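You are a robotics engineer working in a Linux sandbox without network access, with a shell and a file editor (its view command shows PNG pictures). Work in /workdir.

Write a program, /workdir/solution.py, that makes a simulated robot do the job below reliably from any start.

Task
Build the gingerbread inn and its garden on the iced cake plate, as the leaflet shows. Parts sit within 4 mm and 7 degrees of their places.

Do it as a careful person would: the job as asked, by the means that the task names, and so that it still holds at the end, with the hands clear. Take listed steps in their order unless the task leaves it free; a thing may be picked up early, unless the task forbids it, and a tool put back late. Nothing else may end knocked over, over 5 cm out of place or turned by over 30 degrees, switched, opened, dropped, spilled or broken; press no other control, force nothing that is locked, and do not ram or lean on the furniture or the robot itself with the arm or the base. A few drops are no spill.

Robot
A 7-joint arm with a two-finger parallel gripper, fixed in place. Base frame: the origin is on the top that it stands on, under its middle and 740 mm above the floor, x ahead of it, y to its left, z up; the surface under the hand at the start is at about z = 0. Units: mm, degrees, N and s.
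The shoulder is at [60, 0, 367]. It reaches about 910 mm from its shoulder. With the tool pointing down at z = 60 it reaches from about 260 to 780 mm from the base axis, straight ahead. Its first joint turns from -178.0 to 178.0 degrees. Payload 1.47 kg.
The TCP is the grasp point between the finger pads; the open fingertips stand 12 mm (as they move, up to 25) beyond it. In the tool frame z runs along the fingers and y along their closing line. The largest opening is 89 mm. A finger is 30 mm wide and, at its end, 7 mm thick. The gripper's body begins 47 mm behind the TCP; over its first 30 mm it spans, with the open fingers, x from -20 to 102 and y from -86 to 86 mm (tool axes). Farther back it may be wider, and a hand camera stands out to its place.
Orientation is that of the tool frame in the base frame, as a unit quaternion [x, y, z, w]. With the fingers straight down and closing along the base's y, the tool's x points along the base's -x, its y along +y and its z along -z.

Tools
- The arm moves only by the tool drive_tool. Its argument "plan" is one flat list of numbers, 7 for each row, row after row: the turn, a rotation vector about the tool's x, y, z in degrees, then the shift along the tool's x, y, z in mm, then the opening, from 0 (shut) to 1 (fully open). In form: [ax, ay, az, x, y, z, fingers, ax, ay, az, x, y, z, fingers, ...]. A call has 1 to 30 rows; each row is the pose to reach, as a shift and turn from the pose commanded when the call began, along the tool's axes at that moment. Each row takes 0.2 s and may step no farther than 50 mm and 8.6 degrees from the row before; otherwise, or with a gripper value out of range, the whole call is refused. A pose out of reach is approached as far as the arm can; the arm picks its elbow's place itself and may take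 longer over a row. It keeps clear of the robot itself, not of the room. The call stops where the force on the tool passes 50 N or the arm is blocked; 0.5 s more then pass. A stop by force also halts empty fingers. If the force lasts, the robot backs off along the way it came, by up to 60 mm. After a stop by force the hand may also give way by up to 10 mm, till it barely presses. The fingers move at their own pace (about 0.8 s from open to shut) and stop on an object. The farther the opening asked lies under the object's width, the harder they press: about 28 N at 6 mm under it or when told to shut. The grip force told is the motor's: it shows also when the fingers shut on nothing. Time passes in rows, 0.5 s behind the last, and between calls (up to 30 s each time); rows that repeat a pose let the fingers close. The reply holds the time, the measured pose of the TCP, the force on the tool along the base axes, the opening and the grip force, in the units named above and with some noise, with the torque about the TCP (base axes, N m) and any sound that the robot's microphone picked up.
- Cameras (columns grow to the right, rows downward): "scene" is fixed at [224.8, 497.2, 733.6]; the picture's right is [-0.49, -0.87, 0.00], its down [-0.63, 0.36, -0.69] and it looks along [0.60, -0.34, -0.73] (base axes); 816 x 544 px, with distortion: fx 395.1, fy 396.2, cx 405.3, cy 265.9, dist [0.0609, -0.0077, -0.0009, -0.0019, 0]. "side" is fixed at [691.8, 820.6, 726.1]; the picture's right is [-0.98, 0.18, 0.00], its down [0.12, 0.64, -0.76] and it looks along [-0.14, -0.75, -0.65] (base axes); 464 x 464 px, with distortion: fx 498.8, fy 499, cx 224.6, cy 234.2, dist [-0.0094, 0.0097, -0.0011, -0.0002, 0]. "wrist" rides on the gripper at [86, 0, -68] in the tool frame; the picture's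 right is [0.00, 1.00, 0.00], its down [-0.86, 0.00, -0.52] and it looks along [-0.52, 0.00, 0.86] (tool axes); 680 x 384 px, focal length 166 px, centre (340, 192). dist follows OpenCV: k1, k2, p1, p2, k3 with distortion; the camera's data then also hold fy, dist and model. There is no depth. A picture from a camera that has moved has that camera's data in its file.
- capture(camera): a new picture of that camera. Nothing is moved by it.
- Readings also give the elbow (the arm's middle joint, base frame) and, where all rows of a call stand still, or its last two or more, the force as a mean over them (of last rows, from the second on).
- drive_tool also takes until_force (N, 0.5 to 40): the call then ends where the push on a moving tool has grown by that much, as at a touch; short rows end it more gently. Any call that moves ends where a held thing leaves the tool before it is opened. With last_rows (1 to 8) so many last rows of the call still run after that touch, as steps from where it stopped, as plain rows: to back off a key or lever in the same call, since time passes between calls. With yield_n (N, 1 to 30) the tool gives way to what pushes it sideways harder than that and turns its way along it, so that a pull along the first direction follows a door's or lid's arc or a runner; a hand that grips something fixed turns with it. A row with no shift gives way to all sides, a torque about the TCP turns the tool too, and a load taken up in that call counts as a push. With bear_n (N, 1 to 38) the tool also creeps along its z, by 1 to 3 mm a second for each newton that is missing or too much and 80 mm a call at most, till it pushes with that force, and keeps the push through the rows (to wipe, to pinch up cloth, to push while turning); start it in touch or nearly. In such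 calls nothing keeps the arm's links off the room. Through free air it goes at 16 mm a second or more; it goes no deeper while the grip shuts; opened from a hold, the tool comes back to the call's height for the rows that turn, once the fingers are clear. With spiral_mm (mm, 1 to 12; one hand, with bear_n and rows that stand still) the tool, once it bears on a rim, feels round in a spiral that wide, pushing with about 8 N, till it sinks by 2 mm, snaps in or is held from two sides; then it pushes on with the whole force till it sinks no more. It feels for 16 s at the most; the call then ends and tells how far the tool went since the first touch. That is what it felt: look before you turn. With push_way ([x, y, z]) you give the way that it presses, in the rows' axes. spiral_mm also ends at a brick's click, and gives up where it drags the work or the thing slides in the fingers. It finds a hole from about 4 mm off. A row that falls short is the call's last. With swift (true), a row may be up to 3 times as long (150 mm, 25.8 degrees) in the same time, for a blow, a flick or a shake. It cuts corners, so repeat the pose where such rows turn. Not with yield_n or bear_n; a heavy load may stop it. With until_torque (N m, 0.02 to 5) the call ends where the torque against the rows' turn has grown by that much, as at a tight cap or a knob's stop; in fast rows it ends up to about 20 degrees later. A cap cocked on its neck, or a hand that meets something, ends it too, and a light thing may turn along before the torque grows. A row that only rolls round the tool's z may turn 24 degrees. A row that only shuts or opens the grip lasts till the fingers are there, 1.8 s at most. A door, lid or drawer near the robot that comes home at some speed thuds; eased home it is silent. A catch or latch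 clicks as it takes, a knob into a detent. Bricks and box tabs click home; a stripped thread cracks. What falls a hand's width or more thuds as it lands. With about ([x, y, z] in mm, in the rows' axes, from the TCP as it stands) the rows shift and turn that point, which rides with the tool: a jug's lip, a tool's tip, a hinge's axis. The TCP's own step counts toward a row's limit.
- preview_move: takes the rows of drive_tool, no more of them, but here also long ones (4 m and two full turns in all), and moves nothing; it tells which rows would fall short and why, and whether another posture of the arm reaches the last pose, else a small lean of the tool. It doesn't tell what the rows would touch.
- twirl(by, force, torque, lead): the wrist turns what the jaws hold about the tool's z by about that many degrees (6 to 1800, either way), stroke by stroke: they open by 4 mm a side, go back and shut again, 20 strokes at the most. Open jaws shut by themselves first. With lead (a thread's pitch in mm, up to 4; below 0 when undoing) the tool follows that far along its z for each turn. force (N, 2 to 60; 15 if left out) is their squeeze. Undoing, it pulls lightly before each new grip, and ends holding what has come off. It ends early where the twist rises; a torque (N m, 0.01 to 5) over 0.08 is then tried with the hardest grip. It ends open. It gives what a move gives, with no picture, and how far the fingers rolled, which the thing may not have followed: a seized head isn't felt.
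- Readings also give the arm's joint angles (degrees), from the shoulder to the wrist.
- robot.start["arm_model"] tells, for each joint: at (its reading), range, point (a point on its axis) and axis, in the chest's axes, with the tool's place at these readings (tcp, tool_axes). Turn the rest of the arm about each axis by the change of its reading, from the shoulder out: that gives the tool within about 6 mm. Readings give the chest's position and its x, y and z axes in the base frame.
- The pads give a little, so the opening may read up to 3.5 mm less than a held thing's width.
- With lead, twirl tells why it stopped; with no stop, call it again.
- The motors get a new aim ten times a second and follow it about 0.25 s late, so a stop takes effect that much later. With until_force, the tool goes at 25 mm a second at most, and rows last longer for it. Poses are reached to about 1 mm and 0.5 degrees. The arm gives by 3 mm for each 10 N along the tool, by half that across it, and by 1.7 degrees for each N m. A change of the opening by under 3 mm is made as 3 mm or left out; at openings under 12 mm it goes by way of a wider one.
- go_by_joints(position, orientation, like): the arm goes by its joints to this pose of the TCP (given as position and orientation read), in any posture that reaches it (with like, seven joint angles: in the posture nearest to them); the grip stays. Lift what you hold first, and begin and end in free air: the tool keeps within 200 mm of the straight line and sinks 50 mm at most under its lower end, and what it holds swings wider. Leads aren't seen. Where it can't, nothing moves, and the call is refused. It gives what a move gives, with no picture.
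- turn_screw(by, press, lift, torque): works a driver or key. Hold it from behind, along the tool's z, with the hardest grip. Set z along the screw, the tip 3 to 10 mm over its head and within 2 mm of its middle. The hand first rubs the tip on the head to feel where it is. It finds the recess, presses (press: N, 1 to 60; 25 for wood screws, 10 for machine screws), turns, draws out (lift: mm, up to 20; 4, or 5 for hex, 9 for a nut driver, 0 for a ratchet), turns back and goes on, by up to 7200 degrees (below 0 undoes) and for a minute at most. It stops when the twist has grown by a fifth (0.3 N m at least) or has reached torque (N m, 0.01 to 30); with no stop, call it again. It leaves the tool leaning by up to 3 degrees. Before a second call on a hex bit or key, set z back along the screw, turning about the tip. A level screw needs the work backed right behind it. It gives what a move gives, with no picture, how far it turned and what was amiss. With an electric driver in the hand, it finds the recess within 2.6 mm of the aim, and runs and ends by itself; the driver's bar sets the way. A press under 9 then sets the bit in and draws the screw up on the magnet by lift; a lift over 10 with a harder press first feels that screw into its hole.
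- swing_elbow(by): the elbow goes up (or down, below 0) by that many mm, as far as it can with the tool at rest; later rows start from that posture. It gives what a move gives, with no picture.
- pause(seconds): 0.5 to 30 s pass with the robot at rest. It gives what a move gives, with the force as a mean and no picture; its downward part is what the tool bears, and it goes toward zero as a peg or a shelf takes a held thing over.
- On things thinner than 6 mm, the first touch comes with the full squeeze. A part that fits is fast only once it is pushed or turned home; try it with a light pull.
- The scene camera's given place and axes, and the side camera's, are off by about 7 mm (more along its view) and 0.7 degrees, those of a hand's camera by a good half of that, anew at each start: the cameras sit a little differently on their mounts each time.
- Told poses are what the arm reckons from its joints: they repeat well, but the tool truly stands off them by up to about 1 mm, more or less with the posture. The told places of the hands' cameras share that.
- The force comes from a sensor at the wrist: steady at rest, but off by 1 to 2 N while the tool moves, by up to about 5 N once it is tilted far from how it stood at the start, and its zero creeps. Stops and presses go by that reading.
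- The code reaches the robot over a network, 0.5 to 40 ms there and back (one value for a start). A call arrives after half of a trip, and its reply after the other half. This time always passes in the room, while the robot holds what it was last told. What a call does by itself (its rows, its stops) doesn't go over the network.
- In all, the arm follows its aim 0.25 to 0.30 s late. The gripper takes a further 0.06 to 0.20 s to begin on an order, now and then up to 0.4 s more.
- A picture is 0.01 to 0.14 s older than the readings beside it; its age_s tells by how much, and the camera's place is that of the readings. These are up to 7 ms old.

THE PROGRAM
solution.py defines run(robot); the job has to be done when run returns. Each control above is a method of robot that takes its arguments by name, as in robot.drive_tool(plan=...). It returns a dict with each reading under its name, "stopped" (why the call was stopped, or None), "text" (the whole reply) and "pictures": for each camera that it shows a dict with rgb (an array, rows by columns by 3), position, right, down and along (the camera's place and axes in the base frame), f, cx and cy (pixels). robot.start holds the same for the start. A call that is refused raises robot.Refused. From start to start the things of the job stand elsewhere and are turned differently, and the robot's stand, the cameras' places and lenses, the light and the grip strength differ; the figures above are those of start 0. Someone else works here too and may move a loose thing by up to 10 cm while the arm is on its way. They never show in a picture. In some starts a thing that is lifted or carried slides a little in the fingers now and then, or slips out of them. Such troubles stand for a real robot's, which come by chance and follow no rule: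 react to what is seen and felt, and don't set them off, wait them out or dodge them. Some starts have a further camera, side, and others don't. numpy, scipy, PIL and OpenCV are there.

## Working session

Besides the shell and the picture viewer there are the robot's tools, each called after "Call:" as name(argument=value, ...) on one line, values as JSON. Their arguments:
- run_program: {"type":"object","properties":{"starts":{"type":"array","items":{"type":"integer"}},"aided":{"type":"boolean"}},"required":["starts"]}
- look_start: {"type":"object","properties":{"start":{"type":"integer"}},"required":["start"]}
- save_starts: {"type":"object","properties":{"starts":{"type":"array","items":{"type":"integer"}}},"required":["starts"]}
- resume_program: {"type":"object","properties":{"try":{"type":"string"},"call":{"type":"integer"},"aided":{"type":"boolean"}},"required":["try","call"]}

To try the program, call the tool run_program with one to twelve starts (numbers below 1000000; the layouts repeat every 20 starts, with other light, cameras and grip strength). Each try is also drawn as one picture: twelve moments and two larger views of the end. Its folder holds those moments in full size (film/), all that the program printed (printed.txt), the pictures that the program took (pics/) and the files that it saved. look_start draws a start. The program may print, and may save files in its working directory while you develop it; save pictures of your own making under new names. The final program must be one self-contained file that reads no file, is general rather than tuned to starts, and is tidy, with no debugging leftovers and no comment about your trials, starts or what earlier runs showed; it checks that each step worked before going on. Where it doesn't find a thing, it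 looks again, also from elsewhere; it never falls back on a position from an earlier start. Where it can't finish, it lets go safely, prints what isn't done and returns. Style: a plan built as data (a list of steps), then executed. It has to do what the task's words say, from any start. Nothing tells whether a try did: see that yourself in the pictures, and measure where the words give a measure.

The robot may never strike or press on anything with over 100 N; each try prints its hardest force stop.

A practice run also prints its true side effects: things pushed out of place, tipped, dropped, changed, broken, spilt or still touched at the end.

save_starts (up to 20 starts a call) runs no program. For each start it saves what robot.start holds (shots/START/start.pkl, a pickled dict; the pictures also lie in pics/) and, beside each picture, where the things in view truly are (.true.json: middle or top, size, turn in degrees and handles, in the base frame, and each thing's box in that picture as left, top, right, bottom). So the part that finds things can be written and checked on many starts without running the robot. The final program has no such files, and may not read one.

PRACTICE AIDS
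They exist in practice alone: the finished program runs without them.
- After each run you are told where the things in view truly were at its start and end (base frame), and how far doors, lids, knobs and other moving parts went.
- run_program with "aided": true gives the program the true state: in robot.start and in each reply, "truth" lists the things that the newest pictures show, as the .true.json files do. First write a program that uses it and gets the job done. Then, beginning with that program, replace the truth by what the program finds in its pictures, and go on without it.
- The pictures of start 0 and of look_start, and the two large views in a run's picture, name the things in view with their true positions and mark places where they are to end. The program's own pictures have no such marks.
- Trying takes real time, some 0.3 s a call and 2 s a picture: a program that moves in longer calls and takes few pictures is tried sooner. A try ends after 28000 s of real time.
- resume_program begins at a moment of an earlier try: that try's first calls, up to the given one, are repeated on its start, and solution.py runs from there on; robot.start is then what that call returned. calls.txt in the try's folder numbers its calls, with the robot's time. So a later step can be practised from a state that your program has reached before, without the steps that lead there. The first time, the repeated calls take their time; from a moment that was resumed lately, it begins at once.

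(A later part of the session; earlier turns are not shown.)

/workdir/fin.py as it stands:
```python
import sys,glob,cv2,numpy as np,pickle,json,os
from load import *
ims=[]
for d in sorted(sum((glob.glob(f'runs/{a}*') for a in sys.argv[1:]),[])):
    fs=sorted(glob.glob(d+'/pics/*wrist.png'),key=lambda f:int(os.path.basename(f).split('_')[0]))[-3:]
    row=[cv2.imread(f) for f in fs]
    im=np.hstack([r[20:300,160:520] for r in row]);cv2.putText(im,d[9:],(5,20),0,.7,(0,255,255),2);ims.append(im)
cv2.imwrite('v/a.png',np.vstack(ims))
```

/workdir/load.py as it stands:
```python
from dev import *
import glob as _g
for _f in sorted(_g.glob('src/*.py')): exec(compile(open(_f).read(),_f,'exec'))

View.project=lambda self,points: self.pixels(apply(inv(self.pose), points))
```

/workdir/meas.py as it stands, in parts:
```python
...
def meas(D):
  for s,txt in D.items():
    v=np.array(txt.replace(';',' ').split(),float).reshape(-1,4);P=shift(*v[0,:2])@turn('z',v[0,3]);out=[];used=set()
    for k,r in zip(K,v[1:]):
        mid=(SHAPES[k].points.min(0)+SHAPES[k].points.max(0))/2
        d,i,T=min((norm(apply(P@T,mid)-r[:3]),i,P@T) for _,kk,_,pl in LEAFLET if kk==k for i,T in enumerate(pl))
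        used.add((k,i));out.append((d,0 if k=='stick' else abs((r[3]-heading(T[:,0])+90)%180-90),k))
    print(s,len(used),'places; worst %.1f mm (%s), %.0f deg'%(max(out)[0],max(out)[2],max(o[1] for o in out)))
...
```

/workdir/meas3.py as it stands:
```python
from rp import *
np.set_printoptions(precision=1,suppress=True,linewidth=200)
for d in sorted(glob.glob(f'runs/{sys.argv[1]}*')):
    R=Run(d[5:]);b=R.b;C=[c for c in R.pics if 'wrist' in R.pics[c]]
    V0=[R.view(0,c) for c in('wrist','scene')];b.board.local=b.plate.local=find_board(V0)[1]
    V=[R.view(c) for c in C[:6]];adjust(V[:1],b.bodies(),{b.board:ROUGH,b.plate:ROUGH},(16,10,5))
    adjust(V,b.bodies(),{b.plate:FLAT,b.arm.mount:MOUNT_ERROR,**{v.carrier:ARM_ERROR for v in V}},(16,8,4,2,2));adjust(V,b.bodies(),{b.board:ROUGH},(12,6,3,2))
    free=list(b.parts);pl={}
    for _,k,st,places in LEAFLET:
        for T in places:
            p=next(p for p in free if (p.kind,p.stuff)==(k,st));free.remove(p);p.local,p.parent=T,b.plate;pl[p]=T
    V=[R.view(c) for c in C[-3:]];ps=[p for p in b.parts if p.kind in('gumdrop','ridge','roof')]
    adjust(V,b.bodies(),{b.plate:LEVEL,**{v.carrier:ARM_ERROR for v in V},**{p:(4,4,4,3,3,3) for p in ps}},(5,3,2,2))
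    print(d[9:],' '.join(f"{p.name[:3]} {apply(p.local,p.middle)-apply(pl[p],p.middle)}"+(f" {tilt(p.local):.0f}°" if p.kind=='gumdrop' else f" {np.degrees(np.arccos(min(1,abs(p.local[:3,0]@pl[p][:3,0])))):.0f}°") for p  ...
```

Call:
run_program(starts=[96,99,100,105,110,119])

```text
start 96: the program ran to its end; ended at 707 s after 363 calls; force stops 0; side effects: none; picture: runs/027_start96/film.png
truly, at the start (base frame, mm): iced cake plate middle [579.0, 95.0, 29.0], turned 141.0 degrees; gingerbread side wall middle [869.0, 7.0, 44.0], turned 141.0 degrees; gingerbread gable middle [738.0, -154.0, 77.0], turned 141.0 degrees; gingerbread roof middle [804.0, -73.0, 62.0], turned 141.0 degrees; split fir biscuit middle [379.0, 205.0, 52.0], turned 141.0 degrees; pointed fir biscuit middle [346.0, 164.0, 60.0], turned 141.0 degrees; gingerbread fence middle [404.0, 251.0, 32.0], turned 141.0 degrees; gingerbread side wall middle [902.0, 48.0, 44.0], turned 141.0 degrees; gingerbread gable middle [771.0, -114.0, 77.0], turned 141.0 degrees; gingerbread roof middle [837.0, -33.0, 62.0], turned 141.0 degrees; split fir biscuit middle [301.0, 268.0, 52.0], turned 141.0 degrees; pointed fir biscuit middle [268.0, 227.0, 60.0], turned 141.0 degrees; gingerbread fence middle [437.0, 292.0, 32.0], turned 141.0 degrees; gingerbread sign middle [335.0, 325.0, 45.0], turned 141.0 degrees; short peppermint stick middle [621.0, 280.0, 44.0], turned 141.0 degrees; short peppermint stick middle [578.0, 315.0, 44.0], turned 141.0 degrees
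truly, at the end (base frame, mm): iced cake plate middle [579.0, 95.0, 29.0], turned 141.0 degrees; gingerbread side wall middle [600.0, 33.0, 60.0], turned 51.0 degrees; gingerbread gable middle [586.0, 102.0, 93.0], turned 141.0 degrees; gingerbread roof middle [525.0, 92.0, 126.0], turned -129.0 degrees; split fir biscuit middle [646.0, -17.0, 68.0], turned -129.0 degrees; pointed fir biscuit middle [647.0, -17.0, 76.0], turned -39.0 degrees; gingerbread fence middle [566.0, 229.0, 48.0], turned 141.0 degrees; gingerbread side wall middle [515.0, 102.0, 60.0], turned 51.0 degrees; gingerbread gable middle [529.0, 32.0, 93.0], turned 141.0 degrees; gingerbread roof middle [590.0, 42.0, 126.0], turned -129.0 degrees; split fir biscuit middle [456.0, 137.0, 68.0], turned -129.0 degrees; pointed fir biscuit middle [456.0, 138.0, 76.0], turned 141.0 degrees; gingerbread fence middle [714.0, 110.0, 48.0], turned -39.0 degrees; gingerbread sign middle [505.0, 206.0, 61.0], turned -39.0 degrees; short peppermint stick middle [661.0, 151.0, 60.0], turned -174.0 degrees; short peppermint stick middle [618.0, 187.0, 60.0], turned -144.0 degrees

start 99: the program ran to its end; ended at 701 s after 360 calls; force stops 0; side effects: none; picture: runs/027_start99/film.png
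truly, at the start (base frame, mm): iced cake plate middle [585.0, 12.0, 29.0], turned 131.0 degrees; gingerbread side wall middle [856.0, -123.0, 44.0], turned 131.0 degrees; gingerbread gable middle [699.0, -259.0, 77.0], turned 131.0 degrees; gingerbread roof middle [778.0, -191.0, 62.0], turned 131.0 degrees; split fir biscuit middle [406.0, 155.0, 52.0], turned 131.0 degrees; pointed fir biscuit middle [367.0, 121.0, 60.0], turned 131.0 degrees; gingerbread fence middle [439.0, 197.0, 32.0], turned 131.0 degrees; gingerbread side wall middle [895.0, -88.0, 44.0], turned 131.0 degrees; gingerbread gable middle [739.0, -225.0, 77.0], turned 131.0 degrees; gingerbread roof middle [817.0, -157.0, 62.0], turned 131.0 degrees; split fir biscuit middle [340.0, 230.0, 52.0], turned 131.0 degrees; pointed fir biscuit middle [301.0, 196.0, 60.0], turned 131.0 degrees; gingerbread fence middle [478.0, 231.0, 32.0], turned 131.0 degrees; gingerbread sign middle [383.0, 281.0, 45.0], turned 131.0 degrees; short peppermint stick middle [657.0, 188.0, 44.0], turned 131.0 degrees; short peppermint stick middle [621.0, 230.0, 44.0], turned 131.0 degrees
truly, at the end (base frame, mm): iced cake plate middle [585.0, 12.0, 29.0], turned 131.0 degrees; gingerbread side wall middle [595.0, -52.0, 60.0], turned 41.0 degrees; gingerbread gable middle [593.0, 19.0, 93.0], turned 131.0 degrees; gingerbread roof middle [532.0, 20.0, 126.0], turned -139.0 degrees; split fir biscuit middle [632.0, -109.0, 68.0], turned -139.0 degrees; pointed fir biscuit middle [632.0, -109.0, 76.0], turned -49.0 degrees; gingerbread fence middle [595.0, 147.0, 48.0], turned 131.0 degrees; gingerbread side wall middle [523.0, 31.0, 60.0], turned 41.0 degrees; gingerbread gable middle [525.0, -41.0, 93.0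], turned 131.0 degrees; gingerbread roof middle [585.0, -42.0, 126.0], turned -139.0 degrees; split fir biscuit middle [471.0, 75.0, 68.0], turned -139.0 degrees; pointed fir biscuit middle [471.0, 75.0, 76.0], turned 131.0 degrees; gingerbread fence middle [720.0, 4.0, 48.0], turned 131.0 degrees; gingerbread sign middle [531.0, 135.0, 61.0], turned 131.0 degrees; short peppermint stick middle [676.0, 55.0, 60.0], turned 176.0 degrees; short peppermint stick middle [639.0, 97.0, 60.0], turned -154.0 degrees

start 100: the simulator could not run this start; take another

start 105: the program ran to its end; ended at 852 s after 434 calls; force stops 0; side effects: none; picture: runs/027_start105/film.png
truly, at the start (base frame, mm): iced cake plate middle [579.0, 84.0, 29.0], turned 140.0 degrees; gingerbread side wall middle [867.0, -10.0, 44.0], turned 140.0 degrees; gingerbread gable middle [733.0, -169.0, 77.0], turned 140.0 degrees; gingerbread roof middle [800.0, -89.0, 62.0], turned 140.0 degrees; split fir biscuit middle [381.0, 198.0, 52.0], turned 140.0 degrees; pointed fir biscuit middle [347.0, 158.0, 60.0], turned 140.0 degrees; gingerbread fence middle [407.0, 244.0, 32.0], turned 140.0 degrees; gingerbread side wall middle [901.0, 30.0, 44.0], turned 140.0 degrees; gingerbread gable middle [766.0, -129.0, 77.0], turned 140.0 degrees; gingerbread roof middle [833.0, -50.0, 62.0], turned 140.0 degrees; split fir biscuit middle [305.0, 263.0, 52.0], turned 140.0 degrees; pointed fir biscuit middle [271.0, 223.0, 60.0], turned 140.0 degrees; gingerbread fence middle [441.0, 284.0, 32.0], turned 140.0 degrees; gingerbread sign middle [340.0, 319.0, 45.0], turned 140.0 degrees; short peppermint stick middle [624.0, 268.0, 44.0], turned 140.0 degrees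; short peppermint stick middle [582.0, 304.0, 44.0], turned 140.0 degrees
truly, at the end (base frame, mm): iced cake plate middle [579.0, 83.0, 29.0], turned 140.0 degrees; gingerbread side wall middle [599.0, 21.0, 60.0], turned 50.0 degrees; gingerbread gable middle [586.0, 90.0, 93.0], turned 140.0 degrees; gingerbread roof middle [526.0, 82.0, 126.0], turned -130.0 degrees; split fir biscuit middle [643.0, -30.0, 68.0], turned -130.0 degrees; pointed fir biscuit middle [642.0, -30.0, 76.0], turned -40.0 degrees; gingerbread fence middle [569.0, 218.0, 48.0], turned 140.0 degrees; gingerbread side wall middle [515.0, 92.0, 60.0], turned 50.0 degrees; gingerbread gable middle [528.0, 21.0, 93.0], turned 140.0 degrees; gingerbread roof middle [588.0, 29.0, 126.0], turned -130.0 degrees; split fir biscuit middle [457.0, 128.0, 68.0], turned -130.0 degrees; pointed fir biscuit middle [457.0, 128.0, 76.0], turned -41.0 degrees; gingerbread fence middle [713.0, 96.0, 48.0], turned -40.0 degrees; gingerbread sign middle [507.0, 197.0, 61.0], turned -40.0 degrees; short peppermint stick middle [662.0, 138.0, 60.0], turned -176.0 degrees; short peppermint stick middle [620.0, 174.0, 60.0], turned -145.0 degrees
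With 17 of 20 parts in place: the fence didn't go home.

start 110: the program ran to its end; ended at 718 s after 362 calls; force stops 0; side effects: none; picture: runs/027_start110/film.png
truly, at the start (base frame, mm): iced cake plate middle [552.0, -10.0, 29.0], turned 138.0 degrees; gingerbread side wall middle [836.0, -113.0, 44.0], turned 138.0 degrees; gingerbread gable middle [696.0, -267.0, 77.0], turned 138.0 degrees; gingerbread roof middle [766.0, -190.0, 62.0], turned 138.0 degrees; split fir biscuit middle [358.0, 111.0, 52.0], turned 138.0 degrees; pointed fir biscuit middle [323.0, 73.0, 60.0], turned 138.0 degrees; gingerbread fence middle [386.0, 156.0, 32.0], turned 138.0 degrees; gingerbread side wall middle [871.0, -75.0, 44.0], turned 138.0 degrees; gingerbread gable middle [731.0, -229.0, 77.0], turned 138.0 degrees; gingerbread roof middle [801.0, -152.0, 62.0], turned 138.0 degrees; split fir biscuit middle [284.0, 178.0, 52.0], turned 138.0 degrees; pointed fir biscuit middle [249.0, 140.0, 60.0], turned 138.0 degrees; gingerbread fence middle [421.0, 195.0, 32.0], turned 138.0 degrees; gingerbread sign middle [321.0, 234.0, 45.0], turned 138.0 degrees; short peppermint stick middle [603.0, 173.0, 44.0], turned 138.0 degrees; short peppermint stick middle [563.0, 210.0, 44.0], turned 138.0 degrees
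truly, at the end (base frame, mm): iced cake plate middle [552.0, -10.0, 29.0], turned 138.0 degrees; gingerbread side wall middle [570.0, -73.0, 60.0], turned -132.0 degrees; gingerbread gable middle [560.0, -3.0, 93.0], turned 138.0 degrees; gingerbread roof middle [499.0, -9.0, 126.0], turned -132.0 degrees; split fir biscuit middle [612.0, -125.0, 68.0], turned -132.0 degrees; pointed fir biscuit middle [612.0, -124.0, 76.0], turned 138.0 degrees; gingerbread fence middle [547.0, 124.0, 48.0], turned 138.0 degrees; gingerbread side wall middle [488.0, 1.0, 60.0], turned 48.0 degrees; gingerbread gable middle [499.0, -69.0, 93.0], turned 138.0 degrees; gingerbread roof middle [559.0, -64.0, 126.0], turned -132.0 degrees; split fir biscuit middle [432.0, 39.0, 68.0], turned -132.0 degrees; pointed fir biscuit middle [432.0, 39.0, 76.0], turned -42.0 degrees; gingerbread fence middle [687.0, -3.0, 48.0], turned -43.0 degrees; gingerbread sign middle [484.0, 106.0, 61.0], turned -42.0 degrees; short peppermint stick middle [638.0, 42.0, 60.0], turned -177.0 degrees; short peppermint stick middle [596.0, 79.0, 60.0], turned -147.0 degrees

start 119: the program ran to its end; ended at 891 s after 442 calls; force stops 0; side effects: none; picture: runs/027_start119/film.png
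truly, at the start (base frame, mm): iced cake plate middle [585.0, 12.0, 29.0], turned 131.0 degrees; gingerbread side wall middle [856.0, -123.0, 44.0], turned 131.0 degrees; gingerbread gable middle [699.0, -259.0, 77.0], turned 131.0 degrees; gingerbread roof middle [778.0, -191.0, 62.0], turned 131.0 degrees; split fir biscuit middle [406.0, 155.0, 52.0], turned 131.0 degrees; pointed fir biscuit middle [367.0, 121.0, 60.0], turned 131.0 degrees; gingerbread fence middle [439.0, 197.0, 32.0], turned 131.0 degrees; gingerbread side wall middle [895.0, -88.0, 44.0], turned 131.0 degrees; gingerbread gable middle [739.0, -225.0, 77.0], turned 131.0 degrees; gingerbread roof middle [817.0, -157.0, 62.0], turned 131.0 degrees; split fir biscuit middle [340.0, 230.0, 52.0], turned 131.0 degrees; pointed fir biscuit middle [301.0, 196.0, 60.0], turned 131.0 degrees; gingerbread fence middle [478.0, 231.0, 32.0], turned 131.0 degrees; gingerbread sign middle [383.0, 281.0, 45.0], turned 131.0 degrees; short peppermint stick middle [657.0, 188.0, 44.0], turned 131.0 degrees; short peppermint stick middle [621.0, 230.0, 44.0], turned 131.0 degrees
truly, at the end (base frame, mm): iced cake plate middle [585.0, 12.0, 29.0], turned 131.0 degrees; gingerbread side wall middle [595.0, -52.0, 60.0], turned 41.0 degrees; gingerbread gable middle [592.0, 19.0, 93.0], turned 131.0 degrees; gingerbread roof middle [532.0, 20.0, 126.0], turned -139.0 degrees; split fir biscuit middle [632.0, -109.0, 68.0], turned -139.0 degrees; pointed fir biscuit middle [632.0, -110.0, 76.0], turned 131.0 degrees; gingerbread fence middle [595.0, 146.0, 48.0], turned 131.0 degrees; gingerbread side wall middle [522.0, 31.0, 60.0], turned 41.0 degrees; gingerbread gable middle [525.0, -41.0, 93.0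], turned 131.0 degrees; gingerbread roof middle [586.0, -41.0, 126.0], turned -139.0 degrees; split fir biscuit middle [472.0, 74.0, 68.0], turned -139.0 degrees; pointed fir biscuit middle [472.0, 74.0, 76.0], turned -48.0 degrees; gingerbread fence middle [720.0, 4.0, 48.0], turned 131.0 degrees; gingerbread sign middle [532.0, 134.0, 61.0], turned -48.0 degrees; short peppermint stick middle [676.0, 55.0, 60.0], turned 176.0 degrees; short peppermint stick middle [639.0, 96.0, 60.0], turned -154.0 degrees
With 0 of 20 parts in place: the wall has left the fingers.
With 4 of 20 parts in place: the roof didn't go home.
```

```bash
cd /workdir && export OMP_NUM_THREADS=1; cat src/*.py | cmp - solution.py && cmp solution.py runs/027_start96/solution.py && echo same; cat > m27.py <<'E'
from meas import *
meas({
96:"579 95 29 141;600 33 60 51;586 102 93 141;525 92 126 -129;646 -17 68 -129;647 -17 76 -39;566 229 48 141;515 102 60 51;529 32 93 141;590 42 126 -129;456 137 68 -129;456 138 76 141;714 110 48 -39;505 206 61 -39;661 151 60 0;618 187 60 0",
99:"585 12 29 131;595 -52 60 41;593 19 93 131;532 20 126 -139;632 -109 68 -139;632 -109 76 -49;595 147 48 131;523 31 60 41;525 -41 93 131;585 -42 126 -139;471 75 68 -139;471 75 76 131;720 4 48 131;531 135 61 131;676 55 60 0;639 97 60 0",
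105:"579 83 29 140;599 21 60 50;586 90 93 140;526 82 126 -130;643 -30 68 -130;642 -30 76 -40;569 218 48 140;515 92 60 50;528 21 93 140;588 29 126 -130;457 128 68 -130;457 128 76 -41;713 96 48 -40;507 197 61 -40;662 138 60 0;620 174 60 0",
110:"552 -10 29 138;570 -73 60 -132;560 -3 93 138;499 -9 126 -132;612 -125 68 -132;612 -124 76 138;547 124 48 138;488 1 60 48;499 -69 93 138;559 -64 126 -132;432 39 68 -132;432 39 76 -42;687 -3 48 -43;484 106 61 -42;638 42 60 0;596 79 60 0",
119:"585 12 29 131;595 -52 60 41;592 19 93 131;532 20 126 -139;632 -109 68 -139;632 -110 76 131;595 146 48 131;522 31 60 41;525 -41 93 131;586 -41 126 -139;472 74 68 -139;472 74 76 -48;720 4 48 131;532 134 61 -48;676 55 60 0;639 96 60 0"})
E
python3 m27.py; python3 meas3.py 027; python3 fin.py 027
```

```text
same
96 15 places; worst 1.8 mm (pointed fir), 0 deg
99 15 places; worst 1.6 mm (split fir), 0 deg
105 15 places; worst 1.7 mm (sign), 1 deg
110 15 places; worst 1.8 mm (fence), 1 deg
119 15 places; worst 1.7 mm (roof), 1 deg
start105 roo [-1.8  0.4  1. ] 0° roo [-0.3  0.6  1.3] 0° rid [-1.2 -0.1  2.2] 0° yel [ 0.8  0.2 -1.4] 1° ora [-0.8 -0.2 -0.2] 1° red [ 1.  -0.6 -1.7] 2° pur [-0.6 -0.2 -1.5] 1°
start110 roo [-1.6 -0.5  0.9] 0° roo [-0.2  0.2  0.7] 0° rid [-0.6 -0.1  2.1] 0° yel [ 0.1 -0.4 -1.9] 2° ora [-0.7  0.  -1. ] 1° red [ 0.6 -0.6 -1.7] 1° pur [-0.2 -0.4 -1.8] 1°
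start119 roo [-0.9  0.5  0.6] 0° roo [ 0.6 -0.1  1. ] 0° rid [-0.1 -0.3  2. ] 0° yel [ 0.5  0.1 -1.5] 1° ora [ 1.  -0.2 -1.6] 1° red [ 0.1 -0.8 -2.1] 3° pur [-0.7  0.5 -2. ] 2°
start96 roo [-1.   1.1  0.9] 0° roo [ 0.1 -0.3  0.9] 1° rid [-0.7  0.2  2.7] 1° yel [-0.6 -0.2 -1.9] 1° ora [ 1.1 -0.6 -1.9] 1° red [ 0.  -0.5 -1.5] 1° pur [-0.7 -0.2 -0.9] 1°
start99 roo [-1.1  0.1  1.1] 0° roo [0.3 0.8 0.9] 0° rid [-0.4  0.7  2.1] 0° yel [ 0.6  0.4 -1.6] 1° ora [ 0.3  0.5 -1.5] 1° red [ 0.1 -0.5 -1.1] 1° pur [ 0.3  0.3 -1.4] 1°
```

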